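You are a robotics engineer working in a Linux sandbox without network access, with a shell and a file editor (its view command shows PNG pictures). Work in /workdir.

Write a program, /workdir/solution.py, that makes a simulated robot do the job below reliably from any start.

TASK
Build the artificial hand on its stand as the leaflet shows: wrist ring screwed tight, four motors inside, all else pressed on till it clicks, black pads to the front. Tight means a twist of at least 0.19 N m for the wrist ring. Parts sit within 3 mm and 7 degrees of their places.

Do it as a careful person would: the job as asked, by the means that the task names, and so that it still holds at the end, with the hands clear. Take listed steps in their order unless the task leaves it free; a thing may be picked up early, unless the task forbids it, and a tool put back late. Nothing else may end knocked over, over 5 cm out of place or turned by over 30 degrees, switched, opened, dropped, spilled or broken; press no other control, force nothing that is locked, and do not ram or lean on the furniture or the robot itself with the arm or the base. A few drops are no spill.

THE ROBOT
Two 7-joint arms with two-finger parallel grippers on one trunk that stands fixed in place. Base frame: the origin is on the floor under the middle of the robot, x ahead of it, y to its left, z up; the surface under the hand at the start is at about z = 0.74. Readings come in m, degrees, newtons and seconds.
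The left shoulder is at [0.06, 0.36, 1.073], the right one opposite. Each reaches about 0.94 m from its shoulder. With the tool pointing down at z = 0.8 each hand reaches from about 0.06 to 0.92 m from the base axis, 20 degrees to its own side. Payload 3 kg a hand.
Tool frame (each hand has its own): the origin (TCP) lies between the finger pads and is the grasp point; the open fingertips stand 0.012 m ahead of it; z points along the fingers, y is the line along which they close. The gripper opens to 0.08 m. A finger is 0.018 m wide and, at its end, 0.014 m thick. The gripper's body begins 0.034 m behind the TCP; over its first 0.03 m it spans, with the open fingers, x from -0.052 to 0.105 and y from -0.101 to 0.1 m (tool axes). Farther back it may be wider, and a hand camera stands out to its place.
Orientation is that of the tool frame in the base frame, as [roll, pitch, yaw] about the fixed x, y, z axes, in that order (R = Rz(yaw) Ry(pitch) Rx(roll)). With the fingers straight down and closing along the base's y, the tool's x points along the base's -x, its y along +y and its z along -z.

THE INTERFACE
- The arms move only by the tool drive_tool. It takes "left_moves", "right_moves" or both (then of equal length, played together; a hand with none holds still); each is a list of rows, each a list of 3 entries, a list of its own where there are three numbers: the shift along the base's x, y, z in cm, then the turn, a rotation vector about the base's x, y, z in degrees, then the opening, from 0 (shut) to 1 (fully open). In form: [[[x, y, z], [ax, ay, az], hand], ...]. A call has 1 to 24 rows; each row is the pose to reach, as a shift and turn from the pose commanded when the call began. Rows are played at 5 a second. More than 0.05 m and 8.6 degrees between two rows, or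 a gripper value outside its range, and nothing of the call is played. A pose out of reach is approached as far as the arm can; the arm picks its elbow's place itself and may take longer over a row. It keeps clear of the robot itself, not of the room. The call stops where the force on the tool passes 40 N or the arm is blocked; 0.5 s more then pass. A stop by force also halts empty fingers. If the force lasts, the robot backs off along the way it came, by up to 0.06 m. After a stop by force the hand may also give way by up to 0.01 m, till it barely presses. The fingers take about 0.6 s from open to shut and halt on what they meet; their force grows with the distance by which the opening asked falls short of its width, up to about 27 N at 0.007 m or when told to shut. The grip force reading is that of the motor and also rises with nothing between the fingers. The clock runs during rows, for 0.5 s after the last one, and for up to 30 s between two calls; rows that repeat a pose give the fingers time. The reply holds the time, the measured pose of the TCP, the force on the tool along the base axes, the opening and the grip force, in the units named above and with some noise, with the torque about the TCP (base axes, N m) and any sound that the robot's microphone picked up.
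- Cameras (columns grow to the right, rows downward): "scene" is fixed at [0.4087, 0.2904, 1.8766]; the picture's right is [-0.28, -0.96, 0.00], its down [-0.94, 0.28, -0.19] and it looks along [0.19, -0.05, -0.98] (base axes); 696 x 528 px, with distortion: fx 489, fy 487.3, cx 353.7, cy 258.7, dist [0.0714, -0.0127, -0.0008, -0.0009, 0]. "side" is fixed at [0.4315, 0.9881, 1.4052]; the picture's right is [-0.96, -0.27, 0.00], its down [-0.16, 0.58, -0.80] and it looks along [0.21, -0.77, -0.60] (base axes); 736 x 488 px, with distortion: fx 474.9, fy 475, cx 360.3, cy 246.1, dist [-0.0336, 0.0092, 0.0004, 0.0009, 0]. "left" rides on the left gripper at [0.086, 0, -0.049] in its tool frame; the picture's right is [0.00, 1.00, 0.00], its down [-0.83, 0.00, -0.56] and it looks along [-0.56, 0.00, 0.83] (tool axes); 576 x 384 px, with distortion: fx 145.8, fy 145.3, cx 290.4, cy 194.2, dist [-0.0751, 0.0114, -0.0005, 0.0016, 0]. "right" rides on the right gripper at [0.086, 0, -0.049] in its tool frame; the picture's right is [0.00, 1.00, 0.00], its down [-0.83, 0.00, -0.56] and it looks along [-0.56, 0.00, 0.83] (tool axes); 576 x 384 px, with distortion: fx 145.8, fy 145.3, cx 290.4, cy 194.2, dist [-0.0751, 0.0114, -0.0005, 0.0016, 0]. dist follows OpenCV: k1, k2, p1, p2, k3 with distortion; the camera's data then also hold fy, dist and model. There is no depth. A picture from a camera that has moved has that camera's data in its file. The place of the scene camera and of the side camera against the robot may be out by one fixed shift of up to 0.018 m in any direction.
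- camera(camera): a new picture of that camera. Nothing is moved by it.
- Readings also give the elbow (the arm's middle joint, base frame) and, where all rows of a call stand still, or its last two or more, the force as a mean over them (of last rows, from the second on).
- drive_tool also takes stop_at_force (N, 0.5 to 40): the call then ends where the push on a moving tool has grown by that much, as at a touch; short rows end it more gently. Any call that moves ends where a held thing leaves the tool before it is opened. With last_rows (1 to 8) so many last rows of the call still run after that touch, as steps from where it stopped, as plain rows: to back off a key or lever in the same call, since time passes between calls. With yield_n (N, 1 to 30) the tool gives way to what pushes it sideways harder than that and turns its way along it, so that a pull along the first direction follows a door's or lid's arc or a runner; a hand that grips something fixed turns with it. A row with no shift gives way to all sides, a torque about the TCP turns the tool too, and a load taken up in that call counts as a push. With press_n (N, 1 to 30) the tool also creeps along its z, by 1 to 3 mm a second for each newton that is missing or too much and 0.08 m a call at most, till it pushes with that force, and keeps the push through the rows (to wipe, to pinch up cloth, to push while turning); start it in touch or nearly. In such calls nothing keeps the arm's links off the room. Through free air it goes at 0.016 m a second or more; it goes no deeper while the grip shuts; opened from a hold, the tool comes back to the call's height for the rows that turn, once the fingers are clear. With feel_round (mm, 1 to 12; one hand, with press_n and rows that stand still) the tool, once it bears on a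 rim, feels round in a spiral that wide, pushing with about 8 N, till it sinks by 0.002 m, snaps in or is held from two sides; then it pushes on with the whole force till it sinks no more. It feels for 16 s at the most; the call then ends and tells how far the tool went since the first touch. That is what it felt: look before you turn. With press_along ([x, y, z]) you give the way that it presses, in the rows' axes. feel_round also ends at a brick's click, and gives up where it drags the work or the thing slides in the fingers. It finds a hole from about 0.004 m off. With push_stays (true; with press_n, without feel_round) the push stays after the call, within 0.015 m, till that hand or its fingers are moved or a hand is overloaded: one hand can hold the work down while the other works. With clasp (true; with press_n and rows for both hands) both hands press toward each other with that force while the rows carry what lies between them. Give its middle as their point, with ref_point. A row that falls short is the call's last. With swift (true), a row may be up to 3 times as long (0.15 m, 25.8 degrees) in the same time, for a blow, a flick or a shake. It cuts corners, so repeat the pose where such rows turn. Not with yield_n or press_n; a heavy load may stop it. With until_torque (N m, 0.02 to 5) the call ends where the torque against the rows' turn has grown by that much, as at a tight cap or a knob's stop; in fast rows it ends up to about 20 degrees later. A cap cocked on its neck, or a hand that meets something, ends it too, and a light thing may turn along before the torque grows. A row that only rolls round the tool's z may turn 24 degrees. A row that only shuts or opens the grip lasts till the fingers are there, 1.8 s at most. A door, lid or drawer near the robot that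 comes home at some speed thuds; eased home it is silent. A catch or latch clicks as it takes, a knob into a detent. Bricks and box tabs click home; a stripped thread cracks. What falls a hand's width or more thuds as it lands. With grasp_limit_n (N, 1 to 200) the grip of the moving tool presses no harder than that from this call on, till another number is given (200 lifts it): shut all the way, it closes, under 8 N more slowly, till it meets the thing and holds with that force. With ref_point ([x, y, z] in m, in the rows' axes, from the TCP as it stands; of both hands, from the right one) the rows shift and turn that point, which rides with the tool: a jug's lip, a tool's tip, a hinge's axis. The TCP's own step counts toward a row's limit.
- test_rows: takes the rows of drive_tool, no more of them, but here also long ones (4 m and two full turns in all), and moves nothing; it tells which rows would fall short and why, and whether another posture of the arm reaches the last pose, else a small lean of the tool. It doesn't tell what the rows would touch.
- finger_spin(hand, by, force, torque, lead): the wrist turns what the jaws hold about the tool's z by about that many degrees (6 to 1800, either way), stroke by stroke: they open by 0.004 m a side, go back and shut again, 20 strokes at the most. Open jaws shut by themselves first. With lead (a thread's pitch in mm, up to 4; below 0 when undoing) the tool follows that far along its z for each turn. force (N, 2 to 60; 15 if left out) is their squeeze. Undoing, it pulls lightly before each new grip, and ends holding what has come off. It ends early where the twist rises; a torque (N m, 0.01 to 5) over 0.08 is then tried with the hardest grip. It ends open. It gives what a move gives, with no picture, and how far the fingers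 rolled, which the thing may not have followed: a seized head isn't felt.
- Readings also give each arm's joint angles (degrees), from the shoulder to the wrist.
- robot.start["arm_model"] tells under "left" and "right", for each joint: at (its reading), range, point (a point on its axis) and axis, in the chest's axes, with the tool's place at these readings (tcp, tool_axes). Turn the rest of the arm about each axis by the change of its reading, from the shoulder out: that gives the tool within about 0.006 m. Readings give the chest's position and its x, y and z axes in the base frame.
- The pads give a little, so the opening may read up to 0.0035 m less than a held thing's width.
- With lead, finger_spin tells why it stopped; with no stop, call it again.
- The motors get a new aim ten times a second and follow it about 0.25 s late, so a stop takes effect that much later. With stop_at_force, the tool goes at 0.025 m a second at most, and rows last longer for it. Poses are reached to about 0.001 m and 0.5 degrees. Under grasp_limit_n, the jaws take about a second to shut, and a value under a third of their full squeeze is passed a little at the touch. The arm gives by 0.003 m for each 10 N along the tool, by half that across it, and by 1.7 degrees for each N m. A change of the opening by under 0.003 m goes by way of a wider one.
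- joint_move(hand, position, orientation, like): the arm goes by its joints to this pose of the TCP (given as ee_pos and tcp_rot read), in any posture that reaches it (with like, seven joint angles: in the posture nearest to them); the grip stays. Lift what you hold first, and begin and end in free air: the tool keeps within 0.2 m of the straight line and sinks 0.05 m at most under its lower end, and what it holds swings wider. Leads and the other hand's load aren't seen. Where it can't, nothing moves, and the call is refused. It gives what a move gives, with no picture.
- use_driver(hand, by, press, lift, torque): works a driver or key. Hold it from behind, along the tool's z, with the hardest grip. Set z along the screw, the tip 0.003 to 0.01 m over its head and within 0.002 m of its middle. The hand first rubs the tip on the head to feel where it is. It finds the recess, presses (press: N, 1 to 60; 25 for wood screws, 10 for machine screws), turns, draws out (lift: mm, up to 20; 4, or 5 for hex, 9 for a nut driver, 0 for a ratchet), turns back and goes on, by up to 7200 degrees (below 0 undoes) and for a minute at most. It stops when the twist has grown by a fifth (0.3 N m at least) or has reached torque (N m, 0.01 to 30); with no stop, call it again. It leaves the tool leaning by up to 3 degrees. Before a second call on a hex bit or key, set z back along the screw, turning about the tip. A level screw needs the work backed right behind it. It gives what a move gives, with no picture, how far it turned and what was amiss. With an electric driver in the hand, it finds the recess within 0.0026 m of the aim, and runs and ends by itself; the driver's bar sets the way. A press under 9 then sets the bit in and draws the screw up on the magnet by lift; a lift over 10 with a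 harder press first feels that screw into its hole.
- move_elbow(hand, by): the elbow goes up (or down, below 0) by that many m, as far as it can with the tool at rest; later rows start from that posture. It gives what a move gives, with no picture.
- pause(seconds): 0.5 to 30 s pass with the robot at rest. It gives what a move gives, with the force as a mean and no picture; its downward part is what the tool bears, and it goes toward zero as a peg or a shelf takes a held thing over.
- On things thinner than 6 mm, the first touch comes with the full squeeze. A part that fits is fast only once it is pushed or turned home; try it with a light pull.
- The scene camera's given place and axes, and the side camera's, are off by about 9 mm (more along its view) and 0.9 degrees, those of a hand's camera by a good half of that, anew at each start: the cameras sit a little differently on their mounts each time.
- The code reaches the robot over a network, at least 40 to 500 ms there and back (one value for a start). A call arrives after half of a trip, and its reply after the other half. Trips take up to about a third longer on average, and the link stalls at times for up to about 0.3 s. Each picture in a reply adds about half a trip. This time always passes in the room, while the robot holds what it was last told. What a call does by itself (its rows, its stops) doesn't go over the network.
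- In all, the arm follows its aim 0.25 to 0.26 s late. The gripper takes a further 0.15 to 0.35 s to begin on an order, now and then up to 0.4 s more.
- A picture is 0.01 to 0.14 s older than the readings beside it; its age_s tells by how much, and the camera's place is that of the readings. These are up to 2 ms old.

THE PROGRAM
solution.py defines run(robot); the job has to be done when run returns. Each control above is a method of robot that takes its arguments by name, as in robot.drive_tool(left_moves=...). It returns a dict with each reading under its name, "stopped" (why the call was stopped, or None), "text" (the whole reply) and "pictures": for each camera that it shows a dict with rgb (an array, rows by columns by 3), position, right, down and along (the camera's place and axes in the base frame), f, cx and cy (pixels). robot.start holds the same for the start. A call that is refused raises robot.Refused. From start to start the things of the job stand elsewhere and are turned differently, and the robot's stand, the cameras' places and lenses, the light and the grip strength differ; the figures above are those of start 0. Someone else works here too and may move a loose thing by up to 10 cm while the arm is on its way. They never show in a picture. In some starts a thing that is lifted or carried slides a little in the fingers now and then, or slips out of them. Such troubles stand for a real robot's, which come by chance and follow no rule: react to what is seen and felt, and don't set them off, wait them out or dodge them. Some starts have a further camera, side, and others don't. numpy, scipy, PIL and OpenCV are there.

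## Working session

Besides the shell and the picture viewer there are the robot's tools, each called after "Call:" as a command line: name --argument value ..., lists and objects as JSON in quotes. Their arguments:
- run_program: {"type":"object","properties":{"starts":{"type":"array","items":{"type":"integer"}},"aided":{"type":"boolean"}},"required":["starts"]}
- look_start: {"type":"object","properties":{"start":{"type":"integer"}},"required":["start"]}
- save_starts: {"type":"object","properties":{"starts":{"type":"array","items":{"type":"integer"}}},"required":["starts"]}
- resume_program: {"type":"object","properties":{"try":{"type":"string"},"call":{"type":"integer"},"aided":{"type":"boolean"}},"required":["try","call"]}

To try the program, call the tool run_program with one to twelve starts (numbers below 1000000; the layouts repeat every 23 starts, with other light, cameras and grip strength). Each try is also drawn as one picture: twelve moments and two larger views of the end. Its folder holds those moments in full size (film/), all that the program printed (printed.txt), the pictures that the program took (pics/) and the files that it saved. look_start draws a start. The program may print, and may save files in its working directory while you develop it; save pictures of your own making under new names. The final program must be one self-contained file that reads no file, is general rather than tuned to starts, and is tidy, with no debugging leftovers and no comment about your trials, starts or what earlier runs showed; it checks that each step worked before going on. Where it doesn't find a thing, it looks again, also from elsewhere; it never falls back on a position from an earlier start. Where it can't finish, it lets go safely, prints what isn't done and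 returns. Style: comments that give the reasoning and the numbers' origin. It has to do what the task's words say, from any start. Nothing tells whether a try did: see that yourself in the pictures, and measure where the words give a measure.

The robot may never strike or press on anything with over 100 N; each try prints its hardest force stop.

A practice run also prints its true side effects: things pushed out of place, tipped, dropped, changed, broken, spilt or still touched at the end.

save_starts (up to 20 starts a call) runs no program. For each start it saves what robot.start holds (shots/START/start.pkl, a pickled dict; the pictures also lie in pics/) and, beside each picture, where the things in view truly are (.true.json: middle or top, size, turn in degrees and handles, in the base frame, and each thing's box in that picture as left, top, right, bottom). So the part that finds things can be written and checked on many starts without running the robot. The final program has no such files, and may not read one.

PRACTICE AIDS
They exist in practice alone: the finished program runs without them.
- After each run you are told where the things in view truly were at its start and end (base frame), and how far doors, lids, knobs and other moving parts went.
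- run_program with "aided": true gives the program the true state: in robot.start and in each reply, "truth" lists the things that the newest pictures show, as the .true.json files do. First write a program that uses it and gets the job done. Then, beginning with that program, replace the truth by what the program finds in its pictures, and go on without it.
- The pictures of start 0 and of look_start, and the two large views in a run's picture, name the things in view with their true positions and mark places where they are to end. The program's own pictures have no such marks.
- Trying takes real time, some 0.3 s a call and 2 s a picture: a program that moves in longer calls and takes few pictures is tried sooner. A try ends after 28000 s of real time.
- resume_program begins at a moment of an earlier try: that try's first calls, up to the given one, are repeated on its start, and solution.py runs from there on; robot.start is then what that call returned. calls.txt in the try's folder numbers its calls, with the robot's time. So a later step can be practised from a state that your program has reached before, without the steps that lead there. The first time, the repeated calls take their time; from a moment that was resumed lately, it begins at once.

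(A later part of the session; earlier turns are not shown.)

```bash
cd /workdir/src; cat 60_planning.py
```

```text
# ------------------------------------------------------------------------------------------
# Planning. Everything is treated as solid down to the table, so that where the hand fits, it
# can also come and go straight from above.
# ------------------------------------------------------------------------------------------

# Margins in mm round the fingers and round the rest of the hand, and what it costs to have no more.
GRADES = ((1, 1, 5), (2, 2, 2), (4, 4, 0.7), (4, 12, 0))
FULL_STRETCH = 0.716
STEEPEST = 61  # the tool's lean, beyond which the wrist comes near the table
HEADROOM = 15 * MM  # over what the hand passes; a part may slide down a little on the way
BACK = shift(0, 0, -0.045)  # along the tool's axis, far enough to get the fingers out from under a part's overhang
NEIGHBOURHOOD = 0.16  # the gripper's body is 0.2 m wide; a part farther off than this isn't in its way
NO_WAY_ON = 40  # the cost of setting a part down where its next move can't start from
# Where no square grip is to be had, the hand comes askew, and the closing fingers turn and tip the part into line.
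SKEWS = list(itertools.product((0, -15, 15, -30, 30, -40, 40), (0, -8, 8, -14, 14, -24, 24, -36, 36)))[1:]
FINGERTIP_TURNS = np.array([tool_pose((0, 0, 0), heading, tilt) @ about('z', roll) for heading in range(0, 360, 20)
                            for tilt in (0, 20, 32, 45, 55, -25, -45, -58) for roll in ((0, -13, 13) if tilt else (0,))])


def askew(tools, turn, tip):
    """Tool poses turned about the vertical and tipped about their own x, both through the TCP."""
    return frame((about('z', turn) @ tools @ about('x', tip))[..., :3, :3], tools[..., :3, 3])


class Room:
    """The heights of all that the hand must keep clear of."""

    def __init__(self, floor, things):
        self.maps = {0: height_map(floor, things)}

    def widened(self, margin):
        """The map with everything wider by `margin` mm; squares and crosses by turns come close to a disc."""
        known = max(key for key in self.maps if key <= margin)
        heights = self.maps[known]
        for step in range(known, margin):
            heights = cv2.dilate(heights, cv2.getStructuringElement((cv2.MORPH_RECT, cv2.MORPH_CROSS)[step % 2], (3, 3)))
        self.maps[margin] = heights
        return heights

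    def coarse(self):
        """Maps in cells of 8 mm with everything wider by 60 mm, and by 92 mm."""
        return [cv2.dilate(self.widened(12)[::8, ::8].copy(), cv2.getStructuringElement(cv2.MORPH_ELLIPSE, (size, size)))
                for size in (13, 21)]

    def lift(self, tools, points, margin):
        """By how much each tool pose is too low for points that ride with it."""
        points = carry(tools.astype(np.float32), points.astype(np.float32))
        return (look_up(self.widened(margin), points) - points[..., 2]).max(-1)

    def shortfall(self, tools):
        """By how much each tool pose must be raised for the open hand to hover there."""
        return np.maximum(self.lift(tools, np.vstack([BODY, finger_points(WIDEST)]), 12) + HEADROOM, 0)

    def bumps(self, thing, poses):
        """Whether a part would run into something in other poses. What it seems to touch already doesn't count."""
        lifts = self.lift(np.concatenate([thing.pose[None], poses]), thing.kind.skin[0], 1)
        return lifts[1:] > max(lifts[0], 0) + 2 * MM

    def forearm_lift(self, arm, joints):
        """By how much the forearm and the wrist, 60 mm in radius, are too low: as they are, and if the elbow drifts aside."""
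        _, points, axes = arm.chain(joints)
        spine = points[:, 3, None] + np.linspace(0.3, 1, 7)[:, None] * (points[:, 5] - points[:, 3])[:, None]
        spine = np.concatenate([spine, points[:, 6, None], points[:, 5, None] + [[-0.04], [0.04]] * axes[:, 5, None]], 1)
        return [(look_up(chart, spine) + 0.06 - spine[..., 2]).max(1) for chart in self.coarse]

    def rate(self, tools, widths, spans):
        """The cost of gripping or letting go at each tool pose (endless: no room), and how wide to open."""
        costs, openings, alive = np.full(len(tools), np.inf), np.zeros(len(tools)), np.arange(len(tools))
        for fingers, body, cost in GRADES:
            # Fingers that lean sideways need more room to come down past the part.
            opening = np.minimum(spans + 2 * (fingers + 2) * MM + 0.05 * np.abs(tools[:, 2, 1]), WIDEST)
            for gap in (opening, widths):
                alive = alive[self.lift(tools[alive], finger_points(gap[alive]), fingers) < -2 * MM]
            alive = alive[self.lift(tools[alive], BODY, body) < -(2 + body / 2) * MM]
            costs[alive], openings[alive] = cost, opening[alive]
        return costs, openings

    def admits(self, tools, openings):
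        """Whether the open hand can come straight down to each tool pose."""
        return np.maximum(self.lift(tools, finger_points(openings), 2), self.lift(tools, BODY, 2)) < 0

    def reach_costs(self, arm, tools, rise=0.045):
        """The cost for an arm to work at each tool pose; it must also be able to rise from there."""
        costs = np.full(len(tools), np.inf)
        stretch = np.maximum(arm.stretch(tools), arm.stretch(raised(tools, rise)) - 1 * MM)
        near = np.flatnonzero(stretch < FULL_STRETCH)
        if len(near):
            joints, reached = arm.solve(tools[near])
            lift, lift_aside = self.forearm_lift(arm, joints)
            reached &= lift < 0
            roll = (joints[:, 6] - arm.limits[6].mean()) / np.ptp(arm.limits[6]) * 2
            cost = (np.maximum(stretch[near] - 0.69, 0) / 0.02) ** 2 + 0.3 * roll ** 2 + 2 * roll ** 12
            cost += 2 * (joints[:, 1] < np.radians(8))  # with the upper arm upright, the shoulder may flip over
            cost += np.clip(lift_aside / 0.015, 0, 3)
            costs[near[reached]] = cost[reached]
        return costs

    def route(self, arm, goal, opening, load=None, drop=0):
        """Tool poses that lead straight up, and those that lead on over everything to a goal.

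        On the second leg the fingers go to `opening`; at its end the arm must be able to sink by `drop`.
        `load` are points of the part in the hand. It is carried low and over the table, so that it comes
        to no harm if it slips out.
        """
        start, turn, routes = arm.pose, arm.turn_to(goal), []
        points = np.vstack([BODY, *finger_points(np.linspace(arm.width, opening, 3))] if load is None
                           else [BODY, finger_points(arm.width), load])
        # The way bows towards the robot, round what is tall or far. A leaning tool may have to be
        # righted on the way, to keep the wrist from flipping.
        for bow, erect in itertools.product((0, 0.07, 0.14, 0.21), {False, max(lean_of(start), lean_of(goal)) > 15}):
            count = len(blend(start, goal, turn, count=int((distance(start, goal) + 2.5 * bow) / 0.035) + 1, erect=erect))
            fine = np.concatenate([start[None], blend(start, goal, turn, count=4 * count, erect=erect)])
            nearest_x = min(start[0, 3], goal[0, 3], 0.55 if load is None else 0.58)
            fine[:, 0, 3] = np.maximum(fine[:, 0, 3] - bow * np.sin(np.linspace(0, np.pi, len(fine))), nearest_x)
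            if load is not None:
                fine[:, 2, 3] = min(start[2, 3], goal[2, 3])
            elif distance(start, goal) > 0.06:  # over any loose part, also one that was moved unseen
                fine[:, 2, 3] = np.maximum(fine[:, 2, 3], TABLE + 0.095)
            needed = fine[:, 2, 3] + np.maximum(self.lift(fine, points, 12) + HEADROOM, 0)
            rows, heights = fine[::4], ndimage.maximum_filter1d(needed, 7)[::4]
            heights[[0, -1]] = np.maximum(heights[[0, -1]], [start[2, 3], goal[2, 3]])
            apart = np.abs(np.arange(count + 1) - np.arange(count + 1)[:, None])
            for _ in range(2):
                heights = np.minimum(np.maximum.accumulate(heights), np.maximum.accumulate(heights[::-1])[::-1])
                rows[:, 2, 3] = heights = (heights - 0.025 * apart).max(1)
                joints, misses = arm.track(np.concatenate([rows, [raised(goal, -drop)]]))
                lifts = self.forearm_lift(arm, joints)[0]
                heights = heights + np.maximum(lifts[:-1], 0)
                if lifts[:-1].max() < 0:
                    break
            flips = flipped(joints).any() and not flipped(arm.joints)
            if misses[2:].max() < 10 * MM and max(lifts[2:]) < 20 * MM:
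                routes.append((count + 200 * rows[:, 2, 3].max() + 100 * flips, rows))
                if not flips and rows[:, 2, 3].max() < max(start[2, 3], goal[2, 3]) + 0.06:
                    break
        if not routes:
            raise Trouble(f'the {arm.side} arm has no way there')
        rows = min(routes, key=lambda route: route[0])[1]
        # The arm lags behind its aim and would cut the corners, so it is given a row's rest at both.
        up = [blend(start, rows[0], step=0.025), rows[:1]] if distance(start, rows[0]) > 4 * MM else [rows[:0]]
        down = [rows[-1:], blend(rows[-1], goal, step=0.025)] if distance(rows[-1], goal) > 1 * MM else []
        return np.concatenate(up), np.concatenate([rows[1:]] + down)


class Underpass(Room):
    """The room with the built hand as a ceiling, under which the fingers can reach in from the side."""

    def __init__(self, floor, things):
        over = [thing for thing in things if thing.built and thing.kind.name != 'wrist ring']
        super().__init__(floor, [thing for thing in things if thing not in over])
        self.ceiling = cv2.erode(height_map(FLAT + 1, over, -1), cv2.getStructuringElement(cv2.MORPH_ELLIPSE, (9, 9)))

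    def fits_under(self, tools, opening):
        """Whether the hand stays 4 mm clear of the ceiling at each tool pose."""
        points = carry(tools.astype(np.float32), np.vstack([BODY_SKIN, finger_points(opening)]).astype(np.float32))
        return (points[..., 2] < look_up(self.ceiling, points) - 4 * MM).all(-1)


@functools.cache
def landings(kind):
    """The poses in which a part may be set down, the best first.

    With each come the turns that it needs from there to stand, and the cost of each grip on the bare
    table. Where the hand can't tip it all the way, it is let go leaning, and drops onto its foot.
    """
    leans, grips, bare = np.array([12, -12, 24, -24]), kind.grips, Room(FLAT, [])
    poses = np.concatenate([kind.rests, about('x', leans) @ kind.rests[0], about('y', leans) @ kind.rests[0]])
    poses[:, 2, 3] -= carry(poses, kind.shape.corners)[..., 2].min(1)
    turns = np.r_[0, np.full(len(kind.rests) - 1, 9), np.tile(np.abs(leans) / 30, 2)]
    tools = raised(poses, TABLE)[:, None] @ grips.poses
    costs = np.where(lean_of(tools) < STEEPEST, (lean_of(tools) / 35) ** 2, np.inf)
    for row, poses_of_tool in zip(costs, tools):
        near = np.isfinite(row)
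        row[near] += bare.rate(poses_of_tool[near], grips.widths[near], grips.spans[near])[0]
    linked = np.isfinite(costs[:, None] + costs).any(-1)
    for _ in kind.rests:
        turns = np.minimum(turns, np.where(linked, turns + 1, 9).min(1))
    return [(poses[k], turns[k], costs[k]) for k in np.argsort(turns, kind='stable')]


class Move:
    """A part's way from where it is to a goal, in one hand."""

    def __init__(self, thing, arm, grip, twin, goal, openings, cost):
        self.thing, self.arm, self.grip, self.twin, self.goal, self.cost = thing, arm, grip, twin, goal, cost
        self.pick_opening, self.put_opening = openings
        grips = thing.kind.grips
        self.width, self.span = grips.widths[grip], grips.spans[grip]
        self.gripped = self.held = inverse(grips.poses[grip])  # the part in the tool frame, at first and now
        self.skew = (0, 0)

    @property
    def pick(self):
        return askew(self.thing.pose @ self.twin @ self.thing.kind.grips.poses[self.grip], *self.skew)

    @property
    def put(self):
        return self.goal @ inverse(self.held)


class Shove:
    """A push with the fingertips, from one tool pose to another: against a part's side, or `rolling` it by its top.

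    `out` is the level way from these poses to where the hand can come down and rise.
    """

    def __init__(self, thing, arm, start, end, cost, opening=0, out=np.zeros(3), rolling=False):
        self.thing, self.arm, self.start, self.end, self.cost = thing, arm, start, end, cost
        self.opening, self.out, self.rolling = opening, out, rolling


def cheapest(moves, limit=np.inf):
    return min((move for move in moves if move and move.cost < limit), key=lambda move: move.cost, default=None)


class Planner:
    def __init__(self, scene, arms):
        self.scene, self.arms = scene, arms
        self.working = None  # the arm that is out over the table
        self.shunned = []  # spots where setting a part down went wrong
        self.failures = []  # arms and tool poses with which something went wrong in this step

    def room(self, *left_out):
        return Room(self.scene.floor, [thing for thing in self.scene.things if thing not in left_out])

    def airspace(self):
        """The room for passing over the table, where what is only suspected counts too."""
        return Room(self.scene.floor, self.scene.things + self.scene.suspected)

    def work_costs(self, room, tools, rise=0.045):
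        """For each arm, the cost of working at tool poses. What is like a failed attempt comes last."""
        costs = np.array([room.reach_costs(arm, tools, rise) + (lean_of(tools) / 35) ** 2 for arm in self.arms])
        alike = np.zeros(costs.shape)
        for arm, tool in self.failures * bool(len(tools)):
            alike[self.arms.index(arm)] += (distance(tools, tool) < 0.03) & (angle_between(tools, tool) < 25)
        return costs + 4 * alike ** 2

    def rate(self, room, kind, poses, wanted=True, steepest=STEEPEST, skew=(0, 0), rise=0.045):
        """Costs by arm, pose of the part and grip, and the openings that go with them."""
        tools, slant = askew(poses[:, None] @ kind.grips.poses, *skew), np.radians(np.hypot(*skew))
        spans = kind.grips.spans / np.cos(slant) + 0.02 * np.tan(slant)  # what is between the fingers is 20 mm deep
        near = np.any([arm.stretch(tools) < FULL_STRETCH for arm in self.arms], 0)
        tried = np.nonzero((lean_of(tools) < steepest) & near & wanted)
        space, openings = np.full(near.shape, np.inf), np.zeros(near.shape)
        space[tried], openings[tried] = room.rate(tools[tried], kind.grips.widths[tried[1]], spans[tried[1]])
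        free, costs = np.isfinite(space), np.full((len(self.arms),) + near.shape, np.inf)
        costs[:, free] = space[free] + self.work_costs(room, tools[free], rise)
        return costs, openings

    def picks(self, thing, room, wanted=True, skew=(0, 0)):
        """Costs of picking a thing up. Where the fingers can't come down past it, they must slide in from behind."""
        poses, grips, itself = thing.pose @ thing.kind.twins, thing.kind.grips.poses, Room(FLAT, [thing])
        costs, openings = self.rate(room, thing.kind, poses, wanted, skew=skew)
        twin, grip = np.nonzero(np.isfinite(costs).any(0))
        tools = askew(poses[twin] @ grips[grip], *skew)
        clash = ~itself.admits(tools, openings[twin, grip])
        if not any(skew):
            costs[:, twin[clash], grip[clash]] += 3
            clash[clash] = ~self.way_behind(thing, room, tools[clash], openings[twin, grip][clash])
        else:  # the part needs room to swing, and the higher finger must not slip over its top
            clash |= room.bumps(thing, shift(0, 0, 8 * MM) @ tools @ inverse(grips[grip]))
            clash |= tools[:, 2, 3] + thing.kind.grips.widths[grip] / 2 * np.abs(tools[:, 2, 1]) > thing.top - 4 * MM
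        costs[:, twin[clash], grip[clash]] = np.inf
        return costs, openings

    def way_behind(self, thing, room, tools, openings):
        """Whether the hand can come down behind each tool pose and slide in from there."""
        free = [room.admits(tools @ shift(*share * BACK[:3, 3]), openings) for share in (0.33, 0.67, 1)]
        return np.all(free, 0) & Room(FLAT, [thing]).admits(tools @ BACK, openings)

    def entry(self, thing, tool, opening):
        """The tool pose, in the frame of a gripping one, that the open hand comes straight down to, and rises from."""
        tools, openings = tool[None], np.array([opening])
        if Room(FLAT, [thing]).admits(tools, openings) or not self.way_behind(thing, self.room(thing), tools, openings):
            return np.eye(4)
        return BACK

    def fits(self, kind, place, room):
        """Costs of putting a part into its place, over those next to it.

        The ring is spun about the tool's axis; for the others, 30 degrees of lean still press well.
        """
        rise = max(room.lift(place[None], kind.shape.corners, 12)[0] + HEADROOM, 0.045)
        costs, openings = self.rate(room, kind, place @ kind.twins, steepest=1 if kind.name == 'wrist ring' else 31, rise=rise)
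        twin, grip = np.nonzero(np.isfinite(costs).any(0) & kind.latches)
        tools = place @ kind.twins[twin] @ kind.grips.poses[grip]
        # The part may sit 3 mm deeper between the fingers than planned, and they must not land before it clicks.
        lifts = [room.lift(tools, finger_points(gap), 1) for gap in (openings[twin, grip], kind.grips.widths[grip])]
        costs[:, twin, grip] += np.maximum(*lifts) > -5 * MM
        return costs, openings

    def join(self, thing, picks, puts, goals):
        """The cheapest move out of ways to pick a thing up and ways to put it down; None if there is none."""
        change = np.array([0.5 * (arm is not self.working) for arm in self.arms])
        totals = picks[0].min(1) + puts[0].min(1) + thing.kind.grips.costs + change[:, None]
        arm, grip = np.unravel_index(totals.argmin(), totals.shape)
        if np.isinf(totals[arm, grip]):
            return None
        twin, goal = picks[0][arm, :, grip].argmin(), puts[0][arm, :, grip].argmin()
        return Move(thing, self.arms[arm], grip, thing.kind.twins[twin], goals[goal],
                    (picks[1][twin, grip], puts[1][goal, grip]), totals[arm, grip])

    def direct(self, thing, place):
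        room = self.room(thing)
        fits = self.fits(thing.kind, place, room)
        return self.join(thing, self.picks(thing, room, np.isfinite(fits[0]).any((0, 1))), fits, place @ thing.kind.twins)

    def spots(self, thing, room, place, avoided):
        """Free places for a part, well inside the table and clear of the growing hand; the handiest first."""
        cells = grid(10 * CELL, TABLE).reshape(-1, 3)
        space = look_up(room_around(room.widened(0)[::2, ::2] < TABLE + MM), cells) - thing.shape.radius / 1.3
        to_place = np.linalg.norm((cells - place[:3, 3])[:, :2], axis=1)
        costs = to_place + 0.3 * np.linalg.norm((cells - thing.middle)[:, :2], axis=1) + 4 * np.maximum(0.05 - space, 0)
        costs[(space < 0.012) | (to_place < 0.13) | (look_up(room_around(self.scene.top), cells) < 0.05)] = np.inf
        costs[np.min([arm.stretch(frame(DOWN[:3, :3], cells)) for arm in self.arms], 0) > FULL_STRETCH] = np.inf
        for spot in self.shunned:
            costs += 0.3 * (np.linalg.norm((cells - spot)[:, :2], axis=1) < 0.06)
        for point in avoided:
            costs[np.linalg.norm((cells - point)[:, :2], axis=1) < NEIGHBOURHOOD] = np.inf
        while np.isfinite(costs.min()):
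            spot = cells[costs.argmin()]
            costs[np.linalg.norm(cells - spot, axis=1) < 0.035] = np.inf
            yield spot

    def staging(self, thing, place, later, avoided=(), picks=None):
        """A move that sets a part down where it can go to its place from, or can at least be stood up.

        `later` are the things that will be in the way when its turn comes, `avoided` points to keep away from.
        """
        kind, room, then = thing.kind, self.room(thing), Room(self.scene.floor, later)
        picks = picks or self.picks(thing, room)
        fits, best = self.fits(kind, place, then)[0].min(1), None
        for rest, turns, rest_costs in landings(kind):
            # Of the grips that suit both the part as it is and this way of resting, the best few for each arm.
            costs = picks[0].min(1) + kind.grips.costs + rest_costs
            wanted = (np.isfinite(costs) & (costs <= np.sort(costs)[:, 11:12])).any(0)
            if turns < 1:
                settled, ways_on = kind.rests[0], fits
            else:
                settled, ways_on = rest, np.min([[costs + 5 * fewer] for _, fewer, costs in landings(kind) if fewer < turns], 0)
            good = 0
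            for spot in itertools.islice(self.spots(thing, room, place, avoided), 40 * wanted.any()):
                turned = shift(*spot) @ ANY_TURN
                puts = self.rate(room, kind, turned @ rest, wanted)
                if np.isinf(picks[0].min(1) + puts[0].min(1)).all():
                    continue
                onward = self.rate(then, kind, turned @ settled, np.isfinite(ways_on).any(0))[0]
                onward = np.minimum((onward + (ways_on + kind.grips.costs)[:, None]).min((0, 2)), NO_WAY_ON)
                if kind.twins is ANY_TURN and turns < 1:
                    onward[:] = onward.min()
                move = self.join(thing, picks, (puts[0] + onward[:, None] + 5 * turns, puts[1]), turned @ rest)
                best = move if best is None or move.cost < best.cost - 0.3 else best
                good += move.cost < NO_WAY_ON
                if good == 4:
                    break
            if best and (good or turns < 1):
                break
        return best

    def skewed_staging(self, thing, place, later, avoided=()):
        """The same with the hand askew, by as little as leaves it a fair margin. Tipping a part is riskier than turning it."""
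        room, moves = self.room(thing), []
        for turn, tip in SKEWS:
            picks = self.picks(thing, room, skew=(turn, tip))
            moves.append(((picks[0].min(1) + thing.kind.grips.costs).min() + np.hypot(turn / 3, tip) / 6, picks, (turn, tip)))
        for cost, picks, skew in sorted(moves, key=lambda move: move[0]):
            move = self.staging(thing, place, later, avoided, picks) if np.isfinite(cost) else None
            if move:
                move.skew = skew
                return move
        return None

    def roll(self, thing):
        """For a part that no grip suits as it lies: the fingertips bear on its top and draw it over towards its foot."""
        if max(landings(thing.kind), key=lambda landing: (landing[0] @ thing.kind.twins)[:, 2, :3].dot(thing.pose[2, :3]).max())[1] < 9:
            return None
        room, corners = self.room(thing), carry(thing.pose, thing.shape.corners)
        way = unit(np.cross(thing.pose[:3, 0], [0, 0, 1]))
        way *= -np.sign(way @ thing.pose[:3, 2])
        starts = frame(FINGERTIP_TURNS[:, :3, :3], corners[corners[:, 2] > thing.top - 1.5 * MM].mean(0))
        tips = carry(FINGERTIP_TURNS, finger_points(0))
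        starts[:, :3, 3] -= [points[points[:, 2] < points[:, 2].min() + MM].mean(0) for points in tips]
        ends = shift(*0.7 * (thing.top - thing.foot) * way) @ starts  # far enough to turn it by 40 degrees
        costs = np.maximum(*(self.work_costs(room, tools) + room.rate(raised(tools, -3 * MM), *np.zeros((2, len(tools))))[0]
                             for tools in (starts, ends)))
        arm, k = np.unravel_index(costs.argmin(), costs.shape)
        return cheapest([Shove(thing, self.arms[arm], starts[k], ends[k], costs[arm, k], rolling=True)])

    def shove(self, thing, place):
        """For a part that can't be gripped: a push towards a free spot, or to where it can be; None if there is none.

        Under the built hand only one finger of the open hand reaches it, with the camera passing beside the palm.
        """
        room, itself, under = self.room(thing), Room(FLAT, [thing]), Underpass(self.scene.floor, self.scene.others(thing))
        spot, inside = next(self.spots(thing, room, place, ()), place[:3, 3]), room_around(self.scene.top)
        length, options = np.clip(thing.shape.radius, 0.03, 0.045), []
        for way in about('z', np.arange(0, 360, 20))[:, :3, 0]:
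            stages = frame(place=np.linspace(0.2, 1, 5)[:, None] * length * way) @ thing.pose
            moved = Thing(thing.kind, stages[-1])
            if under.bumps(thing, stages).any() or look_up(inside, moved.middle) < 0.05:
                continue
            prospect = min(self.picks(moved, room)[0].min(), 15) - 4 * way @ unit(spot - thing.middle)
            for opening, side in ((0, 0), (WIDEST, 1), (WIDEST, -1)):
                paths, overlaps = self.strokes(thing, under, itself, length * way, opening, side)
                costs = np.maximum(self.work_costs(room, paths[:, 0]), self.work_costs(room, paths[:, -1]))
                costs += 0.02 / overlaps + prospect + abs(side)
                options += [(costs[arm, k], self.arms[arm], paths[k], opening) for arm, k in np.argwhere(np.isfinite(costs))]
        for cost, arm, path, opening in sorted(options, key=lambda option: option[0]):
            hand = np.vstack([BODY, finger_points(opening)])
            for out in np.arange(0, 0.1, 0.012)[:, None] * unit(-path[0, :3, 2] * [1, 1, 0]):
                tools = shift(*out) @ path
                if max(under.lift(tools, hand, 2).max(), itself.lift(tools[0], hand, 1)) > 0 or not under.fits_under(tools, opening).all():
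                    break
                if room.admits(raised(tools, -2 * MM), opening).all() and room.lift(tools, BODY, 4).max() < 0:
                    if np.isfinite(room.reach_costs(arm, tools[[0, -1]])).all():
                        return Shove(thing, arm, path[0], path[-1], cost, opening, out)
                    break
        return None

    def strokes(self, thing, under, itself, stroke, opening, side):
        """Paths of the tool on which the fingertip on one `side`, or both, push a part; and how far down its side they reach.

        The fingertip starts 8 mm behind the part, as low as it may go all the way.
        """
        way, fingers, turns = unit(stroke), finger_points(opening), FINGERTIP_TURNS
        turns = turns[np.any([arm.stretch(shift(*thing.middle) @ turns) < FULL_STRETCH + 0.04 for arm in self.arms], 0)]
        tips = carry(turns, fingers[(fingers[:, 2] > -9 * MM) & (side * fingers[:, 1] >= 0)])
        lowest = tips[..., 2] < tips[..., 2].min(1, keepdims=True) + 8 * MM
        centres = (tips * lowest[..., None]).sum(1) / lowest.sum(1, keepdims=True)
        rear = ((carry(thing.pose, thing.shape.corners) - thing.middle) @ way).min() - 8 * MM
        places = thing.middle - centres + way * (rear - ((tips - centres[:, None]) @ way).max(1, keepdims=True))
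        paths = frame(place=np.linspace(0, 1, 6)[:, None] * (stroke + 8 * MM * way)) @ frame(turns[:, :3, :3], places)[:, None]
        lifts = np.max([under.lift(paths, fingers, 2).max(1) + 3 * MM, under.lift(paths, BODY, 4).max(1) + 5 * MM,
                        itself.lift(paths[:, 0], fingers, 2), itself.lift(paths, BODY, 2).max(1)], 0)
        paths[..., 2, 3] += lifts[:, None]
        overlaps = thing.top - paths[:, 0, 2, 3] - tips[..., 2].min(1)
        good = overlaps > 5 * MM
        good[good] = under.fits_under(paths[good], opening).all(1)
        return paths[good], overlaps[good]

    def viewpoints(self, point, count, back, height):
        """Arms and tool poses from which the hand cameras see a point from different sides.

        The camera is `back` from it and `height` above it, or as near to that as the room and the arms allow.
        """
        room, views, camera = self.airspace(), [], np.array([0.086, 0, -0.049])
        headings, tilts, farther = np.array(list(itertools.product(range(0, 360, 20), (0, 20, 35), (0, 0.03, 0.06, 0.12)))).T
        tools = np.array([tool_pose(point + [0, 0, height], heading, tilt) for heading, tilt in zip(headings, tilts)])
        tools[:, :3, 3] -= tools[:, :3, :3] @ camera + (back + farther)[:, None] * about('z', headings)[:, :3, 0]
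        tools[:, 2, 3] += room.shortfall(tools)
        probes = point + 0.02 * about('z', np.arange(0, 360, 45))[:, :3, 0]
        eyes, built = carry(tools, camera[None])[:, 0], [thing for thing in self.scene.things if thing.built]
        hidden = [np.any([thing.hides(eye, probes) for thing in built + [Thing(OPEN_HAND, tool)]], 0).mean()
                  for eye, tool in zip(eyes, tools)]
        costs = 50 * np.linalg.norm(eyes - point, axis=1) + 8 * np.array(hidden)
        costs = np.array([costs + room.reach_costs(arm, tools) + (arm is not self.working) for arm in self.arms])
        for _ in range(count):
            arm, k = np.unravel_index(costs.argmin(), costs.shape)
            if np.isfinite(costs[arm, k]):
                views.append((self.arms[arm] is not self.working, self.arms[arm].solve(tools[k:k + 1])[0][0, 6], self.arms[arm], tools[k]))
                costs += 8 * np.maximum(1 - np.abs(wrap(headings - headings[k])) * count / 360, 0)
                costs[:, headings == headings[k]] = np.inf
        return [view[2:] for view in sorted(views, key=lambda view: view[:2])]
```

```bash
cd /workdir/src; sed -n 1,300p 70_job.py
```

```text
# ------------------------------------------------------------------------------------------
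# Looking and moving
# ------------------------------------------------------------------------------------------

# Tool poses (x, y, heading, tilt) from which the hand cameras see every place within reach from
# several sides: a near row and a far row looking away from the robot, and a row looking back.
SURVEY = {
    'right': [(0.60, -0.31, -20, 0), (0.60, -0.13, 20, 0), (0.60, 0.05, -20, 0), (0.70, 0.02, -85, -10),
              (0.74, -0.13, -25, 5), (0.74, -0.31, 25, 5),
              (0.76, -0.31, 100, -10), (0.79, -0.26, 160, -20), (0.79, -0.06, 190, -20)],
    'left': [(0.60, 0.62, 20, 0), (0.60, 0.44, -20, 0), (0.60, 0.26, 20, 0), (0.60, 0.10, -20, 0), (0.72, 0.03, 60, -5),
             (0.74, 0.13, 10, 5), (0.74, 0.28, -25, 5), (0.74, 0.44, 25, 5), (0.74, 0.62, -25, 5), (0.76, 0.62, -130, -15),
             (0.79, 0.44, -175, -20), (0.79, 0.26, -160, -20), (0.79, 0.08, -190, -20), (0.77, 0.22, -90, -5)]}
SURVEY_HEIGHT = TABLE + 0.135  # the fingertips pass 48 mm over the tallest part
TOUCH = 3  # N; the force reading is noisy by about half a newton


class Worker:
    """Moves the arms about, one at a time, and keeps the scene up to date."""

    def __init__(self, robot):
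        self.link = Link(robot)
        self.arms = [Arm(self.link, side) for side in ('left', 'right')]
        self.cameras = {arm: Camera(arm) for arm in self.arms}
        self.scene = Scene()
        self.planner = Planner(self.scene, self.arms)
        self.out = list(self.arms)  # the arms that aren't parked
        self.move = None  # the move whose part is in the hand
        self.lost = []  # where parts were last known to be before they went missing
        self.aim = None  # the arm and the tool pose that are to blame if something goes wrong now

    def check(self, reply=None):
        """Raises Trouble if the part is no longer in the hand, or if a call was cut short."""
        move = self.move
        if move and move.arm.width < max(move.width - 6 * MM, move.width / 2):
            # The slip is felt most of a second late, in which the hand goes on by up to 0.12 m.
            way = (move.arm.pose - move.thing.pose)[:2, 3]
            self.lost.append(np.r_[move.arm.pose[:2, 3] - unit(way) * min(np.linalg.norm(way), 0.12), TABLE + 0.02])
            self.scene.suspected += [Thing(move.thing.kind, raised(move.goal, height)) for height in (0, 0.008, 0.018)]
            self.move = self.aim = None
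            raise Trouble(f'the {move.thing.kind.name} slipped out')
        if reply and reply['stopped']:
            raise Trouble(reply['stopped'])

    def travel(self, arm, tool, hover, opening=0):
        """Brings a hand to `hover` above a tool pose."""
        goal = raised(tool, hover)
        for other in list(self.out):
            if other is not arm or arm.wound and not self.move:
                self.park(other)
        self.out, self.planner.working = [arm], arm
        # After a long way the arm may be 2 mm off. Where that is too much it stops higher up, and feels its way down.
        points = np.vstack([BODY, finger_points(arm.width), self.load()] if self.move else [BODY, finger_points(opening)])
        spare = max(self.planner.room().lift(goal, points, 5) + 3 * MM, 0)
        above = raised(goal, spare)
        self.follow(arm, above, opening, 2, hover + spare)
        if spare:
            self.check(arm.play(np.concatenate([[above], blend(above, goal, step=0.005)]), stop_at_force=TOUCH + 1))
        if distance(arm.pose, goal) > 10 * MM or angle_between(arm.pose, goal) > 4:
            raise Trouble(f'the {arm.side} arm fell short')

    def load(self):
        """Points of the part in the hand, in the tool frame."""
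        return self.move and carry(self.move.held, self.move.thing.shape.wire(5 * MM))

    def follow(self, arm, goal, opening, settle=0, drop=0):
        up, onward = self.planner.airspace().route(arm, goal, opening, self.load(), drop)
        if len(up) and opening != arm.opening:  # the fingers may still be among the parts
            self.check(arm.play(up[:-1]))
            up = up[:0]
        arm.opening = opening
        reply = arm.play(np.concatenate([up, onward]), settle)
        self.check()
        if reply['stopped']:
            self.scene.suspected.append(Thing(UNKNOWN, shift(*arm.pose[:3, 3])))
            raise Trouble(reply['stopped'])

    def park(self, arm):
        """High over the table's near corner, out of the other arm's way. Joints that are wound up are unwound."""
        goal = tool_pose((0.58, np.sign(arm.shoulder[1]) * 0.52, TABLE + 0.32), 0, -20)
        try:
            self.follow(arm, goal, arm.opening)
        except Trouble as trouble:  # a move by joints doesn't see the room, so it must start from high up and near by
            print(f'Taking the {arm.side} arm back another way: {trouble}')
            for place in (np.r_[arm.pose[:2, 3], goal[2, 3]], np.r_[goal[0, 3], arm.pose[1, 3], goal[2, 3]]):
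                self.check(arm.go(frame(arm.pose[:3, :3], place), 0.025))
            if arm.pose[2, 3] < goal[2, 3] - 0.05:
                raise
        if arm.wound or distance(arm.pose, goal) > 0.02 or abs(arm.joints[2]) > np.radians(15):
            self.check(self.link.call(
                'joint_move', hand=arm.side, like=np.degrees(arm.solve(goal[None])[0][0]).tolist(), position=goal[:3, 3].tolist(),
                orientation=Rotation.from_matrix(goal[:3, :3]).as_euler('xyz', degrees=True).tolist()))
        self.out.remove(arm)

    def pictures(self, viewpoints):
        views = []
        for arm, tool in viewpoints:
            try:
                self.travel(arm, raised(tool, self.planner.airspace().shortfall(tool)), 0, WIDEST)
                views.append(self.cameras[arm].shoot())
            except Trouble as trouble:
                print(f'A picture is left out: {trouble}')
        return views

    def survey(self, aside=0):
        return self.pictures((arm, tool_pose((x, y + aside, SURVEY_HEIGHT), *turn))
                             for arm in self.arms[::-1] for x, y, *turn in SURVEY[arm.side])

    def look_at(self, point, count, back=0.1, height=0.08):
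        return self.pictures(self.planner.viewpoints(point, count, back, height))

    def notice(self, views):
        self.lost += [thing.middle for thing in self.scene.drop_moved(views)]

    def take_stock(self):
        """Finds the stand and all the parts, and takes a closer look at the stand."""
        cameras = list(self.cameras.values())
        for aside in (0, 0.04, -0.04):
            try:
                views = self.survey(aside)
                self.scene.take_stock(cameras, views)
            except Trouble as trouble:
                print(f'Looking again: {trouble}')
            if self.scene.of_kind('stand'):
                break
        else:
            raise Trouble('the stand was not found')
        self.notice(views)
        stand, = self.scene.of_kind('stand')
        close = self.look_at(stand.middle, 4, 0.14, 0.07)
        stand.views += close
        self.scene.face_stand(stand)
        self.scene.calibrate(cameras)
        self.notice(close)
        self.scene.search(close)  # from low down, what stands on its plate shows against the table
        self.find_lost()
        self.find_missing()
        return stand

    def find_lost(self):
        """Looks for missing parts near where they were lost."""
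        while self.lost:
            spot = self.lost.pop()
            looks = [(spot, 4, 0.1, 0.13), (spot, 4, 0.2, 0.13)]
            for stand in self.scene.of_kind('stand'):
                if np.linalg.norm(spot - stand.middle) < 0.16:  # only from low down does its plate show under the palm
                    looks.insert(1, (stand.pose[:3, 3] + [0, 0, 0.02], 5, 0.15, 0.03))
            for look in looks:
                if self.scene.missing():
                    self.search(self.look_at(*look))
        self.inspect()

    def find_missing(self):
        """Looks for them everywhere."""
        for aside in (0.04, -0.04):
            if self.scene.missing():
                self.search(self.survey(aside))
        self.find_lost()

    def search(self, views):
        self.notice(views)
        self.scene.search(views)

    def inspect(self):
        """Whatever could be taken for something else, or be turned another way, is found anew from close by."""
        count = 0
        while len(doubtful := [thing for thing in self.scene.loose if thing.doubtful]) > count:
            count = len(doubtful)
            doubtful.sort(key=lambda thing: thing.middle[1])
            views = [view for thing in doubtful for view in self.look_at(thing.middle, 3, 0.09, 0.06)]
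            self.scene.things = [thing for thing in self.scene.things if thing not in doubtful]
            self.scene.search(views + list({id(view): view for thing in doubtful for view in thing.views}.values()))
        for thing in self.scene.things:
            thing.doubtful = False


# ------------------------------------------------------------------------------------------
# Handling the parts
# ------------------------------------------------------------------------------------------

STRAIGHT_DOWN = [0, 0, -1]


class Builder(Worker):
    def pick(self, move):
        """Takes the part up, unless a close look shows it so far off that the move must be planned anew."""
        arm, thing, planned, skewed = move.arm, move.thing, move.pick, any(move.skew)
        entry = self.planner.entry(thing, planned, move.pick_opening)
        hover = max(thing.top + 0.024 - (planned @ entry)[2, 3], 0.025)  # the fingertips' corners reach 15 mm past the TCP
        self.aim = arm, planned
        self.travel(arm, planned @ entry, hover, move.pick_opening)
        self.confirm(thing, self.cameras[arm].shoot())
        if distance(planned, move.pick) > 3 * MM or angle_between(planned, move.pick) > 6:
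            return False
        arm.go(raised(move.pick @ entry, hover - 0.008))
        if not arm.go(move.pick @ entry, 0.005, stop_at_force=TOUCH + 1)['stopped'] and entry is BACK:
            arm.go(move.pick, 0.005, stop_at_force=TOUCH + 1)
        gripped = arm.pose[2, 3] < move.pick[2, 3] + 3 * MM
        x, _, z = (inverse(arm.pose) @ move.pick)[:3, 3]  # the arm's own error; along y the fingers centre the part
        if gripped:
            arm.set_fingers(0)
            if skewed:  # the part swings into line once its foot is off the table
                arm.go(raised(arm.pose, 8 * MM), 0.004)
            gripped = abs(arm.width - move.width) < (6 if skewed else 4) * MM
            if skewed and not gripped:
                arm.go(move.pick, 0.004, stop_at_force=TOUCH)
        if not gripped:
            arm.set_fingers(move.pick_opening)
            self.withdraw(arm, entry, hover)
            self.lose(thing)
            raise Trouble(f'the fingers did not close on the {thing.kind.name} as meant')
        move.held = move.gripped = shift(x, 0, z) @ move.held
        self.scene.things.remove(thing)
        self.move = move
        self.check(arm.go(raised(arm.pose, 0.026), 0.013))  # clear of a rack's pegs
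        self.regard_held()
        return True

    def withdraw(self, arm, entry, rise):
        if entry is BACK:
            arm.go(arm.pose @ BACK, 0.015)
        arm.go(raised(arm.pose, rise), 0.015)

    def shove(self, shove):
        arm, thing = shove.arm, shove.thing
        entry, hover = shift(*shove.out) @ shove.start, max(thing.top + 0.03 - shove.start[2, 3], 0.03)
        self.aim = arm, shove.start
        self.travel(arm, entry, hover, shove.opening)
        arm.go(raised(entry, -4 * MM * shove.rolling), 0.004, stop_at_force=TOUCH)
        down = arm.pose[2, 3] < entry[2, 3] + 3 * MM
        if down and shove.rolling:
            arm.go(raised(shove.end, (arm.pose - shove.start)[2, 3]), 0.002, press_n=2, press_along=STRAIGHT_DOWN)
        elif down and shove.out.any() and arm.go(shove.start, 0.004, stop_at_force=TOUCH)['stopped']:
            arm.go(entry, 0.01)
        elif down:
            arm.go(shove.end, 0.004, stop_at_force=TOUCH + 1)  # the parts weigh little: more means that it is stuck
            arm.go(shift(*0.008 * unit((shove.start - shove.end)[:3, 3])) @ arm.pose)
            arm.go(shift(*shove.out) @ arm.pose, 0.01)
        arm.go(raised(arm.pose, hover), 0.02)
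        self.planner.failures.append(self.aim)
        self.lose(thing)

    def lose(self, thing):
        if thing in self.scene.things:
            self.scene.things.remove(thing)
            self.lost.append(thing.middle)

    def confirm(self, thing, view):
        """Checks in a close picture that a part is still where it was and faces that way, and corrects its pose."""
        item, = self.scene.evidence([view], thing)
        steps = itertools.product(*[np.arange(-12, 13, 3) * MM] * 2, [0], [0], [0], np.radians([-15, 0, 15]))
        poses = np.array([moved_about(thing.pose, thing.middle, np.array(step)) for step in steps])
        poses = [thing.pose, *poses[np.argsort(-item.gain(thing.kind, poses, 2)[0])[:5]], *look_alikes(thing, thing.kind)]
        pose, support = refit(item, thing.kind, poses, self.scene.others(thing), reaches=(4, 3, 2, 2),
                              spread=(3, 3, 0, 0, 0, 6))
        before, thing.pose = thing.pose, min(pose @ thing.kind.twins, key=lambda twin: angle_between(twin, thing.pose))
        self.notice([view])
        mistaken = any(other.built and overlap(thing, other) for other in self.scene.of_kind(thing.kind.name))
        if support < 0.25 or mistaken or angle_between(before, thing.pose) > 45 or thing not in self.scene.things:
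            self.lose(thing)
            raise Trouble(f'the {thing.kind.name} is not where it was')

    def regard_held(self):
        """Finds how far the part has slid between the pads.

        One picture can't tell a slide down from one sideways, so it is taken to have followed its weight.
        """
        move = self.move
        item, = self.scene.evidence([self.cameras[move.arm].shoot()])
        self.check()
        tool = item.view.tool
        slides = np.array([0, -6, -3, 3, 6, 9, 12, 15, 18])[:, None] * MM * unit(tool[2, :3] * [-1, 0, -1])
        pose, _ = refit(item, move.thing.kind, tool @ frame(place=slides) @ move.gripped, self.scene.things,
                        axes=tool[:3, :3], spread=(0.3, 0.5, 0.7, 0.3, 0.3, 0.3), reaches=(3, 2, 2))
        move.thing.pose, move.held = pose, inverse(tool) @ pose

    def has_room(self, move):
        """Whether the hand can still bring the part to its goal as it holds it now."""
        room = self.planner.room()
        costs, openings = room.rate(move.put[None], np.array([move.width]), np.array([move.span]))
        return np.isfinite(costs + room.reach_costs(move.arm, move.put[None]))[0]

    def let_go(self, rise):
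        """Opens, rises clear and enters the part in the scene at its goal."""
        move, self.move = self.move, None
        move.thing.pose, move.thing.views = move.goal, []
        self.scene.things.append(move.thing)
        move.arm.set_fingers(move.put_opening)
        self.withdraw(move.arm, self.planner.entry(move.thing, move.put, move.put_opening), rise)

    def set_down(self):
        move = self.move
        arm = move.arm
        self.planner.shunned.append(move.goal[:3, 3])
        self.travel(arm, move.put, 0.025)
        self.regard_held()
        self.check(arm.go(raised(move.put, 0.012)))
        arm.go(raised(move.put, -6 * MM), 0.003, stop_at_force=TOUCH - 1)
        self.check()
        arm.go(raised(arm.pose, max(arm.push - 1, 0) * 0.3 * MM))  # the arm gives 0.3 mm for each newton
```

```bash
cd /workdir/src; sed -n 301,560p 70_job.py
```

```text
        self.let_go(max(move.thing.shape.radius, 0.03))
        self.planner.shunned.pop()
        move.thing.cleared = move.cost < NO_WAY_ON
        if lay_flat(move.thing.kind, move.goal)[1] > 1 or any(move.skew):  # it may have dropped anyhow
            self.lose(move.thing)

    def lower_onto(self, step):
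        """Brings the part over its place and down till it touches. Returns the tool's pose once it is home."""
        move = self.move
        arm, planned = move.arm, move.goal @ inverse(move.gripped)
        self.aim = arm, planned
        self.travel(arm, move.put, step.depth + 0.011)
        self.regard_held()
        if (distance(move.put, planned) > 3 * MM or angle_between(move.put, planned) > 4) and not self.has_room(move):
            raise Trouble(f'the {step.kind.name} has shifted too far in the fingers')
        home = move.put
        for height in (step.depth + 0.004, -1 * MM):  # the second leg starts with the arm's error taken out
            arm.go(raised(home, height), 0.004, stop_at_force=TOUCH)
            self.check()
        return home

    def press(self, force, **options):
        self.move.arm.stay(4, press_n=force, press_along=STRAIGHT_DOWN, **options)
        self.check()

    def back_off(self, step, home):
        arm = self.move.arm
        self.check(arm.go(raised(arm.pose, home[2, 3] + step.depth + 0.008 - arm.pose[2, 3]), 0.008))

    def press_on(self, step):
        """Puts the part in the hand into its place; all but the motors click in there, at about 8 N."""
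        def clicked():
            return latches and 'snap' in self.link.sounds[heard:]

        arm, latches, heard = self.move.arm, step.kind.latches, len(self.link.sounds)
        for _ in range(2):
            home = self.lower_onto(step)
            if not clicked() and arm.pose[2, 3] > home[2, 3] + 4 * MM:
                self.press(5, feel_round=4)
            seated = arm.pose[2, 3] < home[2, 3] + 5 * MM and np.linalg.norm((arm.pose - home)[:2, 3]) < 6 * MM
            for force in (10, 16, 22) if latches else (4,):
                if seated and not clicked():
                    self.press(force)
            if clicked() or seated and not latches and abs(arm.pose[2, 3] - home[2, 3]) < 4 * MM:
                self.let_go(0.03)
                if clicked() and self.link.sounds[-1] == 'pop':
                    raise Trouble(f'the {step.kind.name} has come loose again')
                return
            self.back_off(step, home)
        raise Trouble(f'the {step.kind.name} did not go home')

    def screw_on(self, step):
        """Sets the ring on the thread, which begins 15 mm above its place, and spins it tight."""
        move = self.move
        arm = move.arm
        home, stop = self.lower_onto(step), None
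        for options in ({}, {'feel_round': 3}):
            if arm.pose[2, 3] > home[2, 3] + 10 * MM:
                self.press(4, **options)
        if arm.pose[2, 3] < home[2, 3] + 17 * MM:
            stop = self.spin(1, 0.3)  # a good margin over the 0.19 N m that is asked for
            if 'twist' in stop and self.ring_gap() < 2.5 * MM:
                move.put_opening = 0.07
                return self.let_go(0.05)
            self.spin(-1, 0.6)  # it is cocked, or beside the thread: off with it
            arm.set_fingers(0)
        self.back_off(step, home)
        if stop == '':  # it looks the same both ways up, but upside down it turns on and on
            self.put_aside(move.goal)
            move.thing.pose = move.thing.pose @ shift(*2 * RING.middle) @ about('x', 180)
        raise Trouble('the wrist ring did not screw home')

    def spin(self, way, torque):
        """Turns the ring along its thread of 2 mm pitch. Returns why it stopped."""
        for _ in range(3):  # a call makes three turns, and the thread takes three or four
            stop = self.link.call('finger_spin', hand=self.move.arm.side, by=way * 1500, lead=way * 2, torque=torque, force=15)['stopped']
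            if stop:
                return stop
        return ''

    def ring_gap(self):
        """How far above its place a picture shows the ring."""
        move = self.move
        item, = self.scene.evidence([self.cameras[move.arm].shoot()])
        poses = np.array([raised(move.goal, height * MM) for height in range(0, 16, 3)])
        return (refit(item, move.thing.kind, poses, [], spread=(0.3, 0.3, 2, 0.3, 0.3, 0))[0] - move.goal)[2, 3]

    def put_aside(self, place):
        """After trouble: sets the part in the hand down on a free spot."""
        move = self.move
        picks = np.full((len(self.arms), 1, len(move.thing.kind.grips.costs)), np.inf)
        picks[self.arms.index(move.arm), 0, move.grip] = 0
        move.thing.pose = move.arm.pose @ move.held
        other = self.planner.staging(move.thing, place, self.scene.things, picks=(picks, np.zeros(picks.shape[1:])))
        if other is None:
            raise Trouble(f'there is no place to set the {move.thing.kind.name} down')
        move.goal, move.put_opening, move.cost = other.goal, other.put_opening, other.cost
        self.set_down()


class Job(Builder):
    def __init__(self, robot):
        super().__init__(robot)
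        self.steps, self.done = leaflet_steps(range(4)), 0
        self.origin = None  # the palm's frame on the stand
        self.shoves = 0  # made in this step

    def run(self):
        stand = self.take_stock()
        self.origin = stand.pose @ PALM_ON_STAND
        # Far fingers first: the hand leans towards its shoulder, over the places that are still free.
        shoulder = min((arm.shoulder for arm in self.arms), key=lambda point: np.linalg.norm(point - stand.middle))
        self.steps = leaflet_steps(range(4)[::-1 if (stand.middle - shoulder) @ stand.pose[:3, 0] > 0 else 1])
        for step in self.steps:
            self.carry_out(step)
            self.done += 1

    def carry_out(self, step):
        """Works at a step till it is done. After trouble it clears the hand, looks again and plans anew."""
        place, troubles, searches = self.origin @ step.place, 0, 0
        self.planner.failures, self.scene.suspected, self.shoves = [], [], 0
        for _ in range(60):
            self.aim = None
            try:
                if self.move:
                    self.put_aside(place)
                self.find_lost()
                if not self.candidates(step) and searches < 2:
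                    searches += 1
                    self.find_missing()
                    if not self.candidates(step):  # it may have dropped onto its place; the look before the grip will tell
                        self.scene.things.append(Thing(step.kind, raised(place, 2 * MM)))
                move, final = self.next_move(step, place)
                if isinstance(move, Shove):
                    self.shoves += 1
                    self.shove(move)
                elif self.pick(move):
                    if final:
                        (self.screw_on if step.kind.name == 'wrist ring' else self.press_on)(step)
                        move.thing.built = True
                        return
                    self.set_down()
            except Trouble as trouble:
                print(f'{step.kind.name}: {trouble}')
                self.planner.failures += [self.aim] * bool(self.aim)
                troubles += 1
                if troubles == 12:
                    break
        raise Trouble(f'the {step.kind.name} could not be fitted')

    def candidates(self, step):
        return [thing for thing in self.scene.loose if thing.kind is step.kind]

    def outlook(self, thing):
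        """A part's place, and the things that will stand about when its turn comes; of like parts, the last one's."""
        if thing.kind is self.steps[self.done].kind:
            return self.origin @ self.steps[self.done].place, self.scene.others(thing)
        last = max(k for k, step in enumerate(self.steps) if step.kind is thing.kind)
        coming = [Thing(step.kind, self.origin @ step.place) for step in self.steps[self.done:last]]
        return self.origin @ self.steps[last].place, coming + [other for other in self.scene.things if other not in self.scene.loose]

    def in_the_way(self, thing):
        """Whether a part must be moved now: the spinning fingers would hit it, or the built hand will shut it in."""
        if self.done == 0:
            points = carry(inverse(self.origin) @ thing.pose, thing.kind.skin[0])
            if ((np.linalg.norm(points[:, :2], axis=1) < 0.062) & (points[:, 2] > -0.03)).any():
                return True
        if not thing.cleared:
            picks = self.planner.picks(thing, Room(self.scene.floor, self.outlook(thing)[1]))[0]
            thing.cleared = (picks.min(1) + thing.kind.grips.costs).min() < 5
        return not thing.cleared

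    def next_move(self, step, place):
        """The move to make next, and whether it ends in the step's place."""
        for thing in sorted(self.scene.loose, key=lambda thing: -thing.top):
            if thing.kind is not step.kind and self.in_the_way(thing):
                move = self.staging(thing) or self.unblocking([thing]) or self.skewed_staging(thing) or self.shoving(thing)
                if move:
                    return move, False
                thing.cleared = True
        things = self.candidates(step)
        things = [thing for thing in things if overlap(thing, Thing(step.kind, place))] or things  # one may sit there loosely
        if not things:
            raise Trouble('none is to be found')
        direct = cheapest(self.planner.direct(thing, place) for thing in things)
        if direct:  # one that has failed twice before is tried from another spot
            tries = sum(arm is direct.arm and distance(tool, direct.pick) < 0.03 for arm, tool in self.planner.failures)
            move = tries > 1 and cheapest(map(self.staging, things), NO_WAY_ON)
            return (move, False) if move else (direct, True)
        move = (cheapest(map(self.staging, things), NO_WAY_ON) or self.unblocking(things, place)
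                or cheapest(map(self.skewed_staging, things), NO_WAY_ON) or cheapest(map(self.shoving, things)))
        if move is None:
            for thing in things:  # it may have been seen wrongly
                self.lose(thing)
            raise Trouble('no way to grip it was found')
        return move, False

    def shoving(self, thing):
        return self.planner.roll(thing) or self.planner.shove(thing, self.outlook(thing)[0]) if self.shoves < 8 else None

    def staging(self, thing, avoided=()):
        return self.planner.staging(thing, *self.outlook(thing), avoided)

    def skewed_staging(self, thing, avoided=()):
        return self.planner.skewed_staging(thing, *self.outlook(thing), avoided)

    def unblocking(self, things, place=None):
        """A move of a neighbour that keeps the hand from some like parts, or from their place."""
        def freedom(*gone):
            """Of the two, fetching and fitting, how many are possible once some neighbours are gone."""
            fetched = any(np.isfinite(self.planner.picks(thing, self.planner.room(thing, *gone))[0].min()) for thing in things)
            fitted = place is None or np.isfinite(self.planner.fits(things[0].kind, place, self.planner.room(*things, *gone))[0].min())
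            return int(fetched) + int(fitted)

        def gap(other):
            return min(np.linalg.norm((other.middle - point)[:2]) for point in points)

        points = [thing.middle for thing in things] + ([] if place is None else [place[:3, 3]])
        near = [other for other in self.scene.loose if other not in things and gap(other) < NEIGHBOURHOOD]
        if freedom(*near) > freedom():
            for other in sorted(near, key=lambda other: (-freedom(other), gap(other))):
                move = self.staging(other, points) or self.skewed_staging(other, points)
                if move:
                    return move
        return None

    def finish(self):
        """Puts down whatever is still in the hand, and takes both hands away."""
        try:
            if self.move:
                self.put_aside(self.origin)
        except Trouble as trouble:
            print(f'Letting go where the part is: {trouble}')
        try:
            if self.move:
                arm = self.move.arm
                arm.go(raised(arm.pose, TABLE + 0.015 - arm.pose[2, 3]), 0.005, stop_at_force=TOUCH)
                self.let_go(0.05)
            for arm in list(self.out):
                self.park(arm)
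        except Trouble as trouble:
            print(f'The hands could not be taken away: {trouble}')


def run(robot):
    job = Job(robot)
    try:
        job.run()
    except Exception as trouble:  # whatever it was, the hands must still let go and clear the table
        print(f'Giving up: {trouble!r}')
    job.finish()
    left = [step.kind.name for step in job.steps[job.done:]]
    print('Not done: ' + ', '.join(left) if left else 'Every part is fitted.')
    if 'pop' in job.link.sounds:
        print('A part was heard to come loose after it had clicked in.')
```

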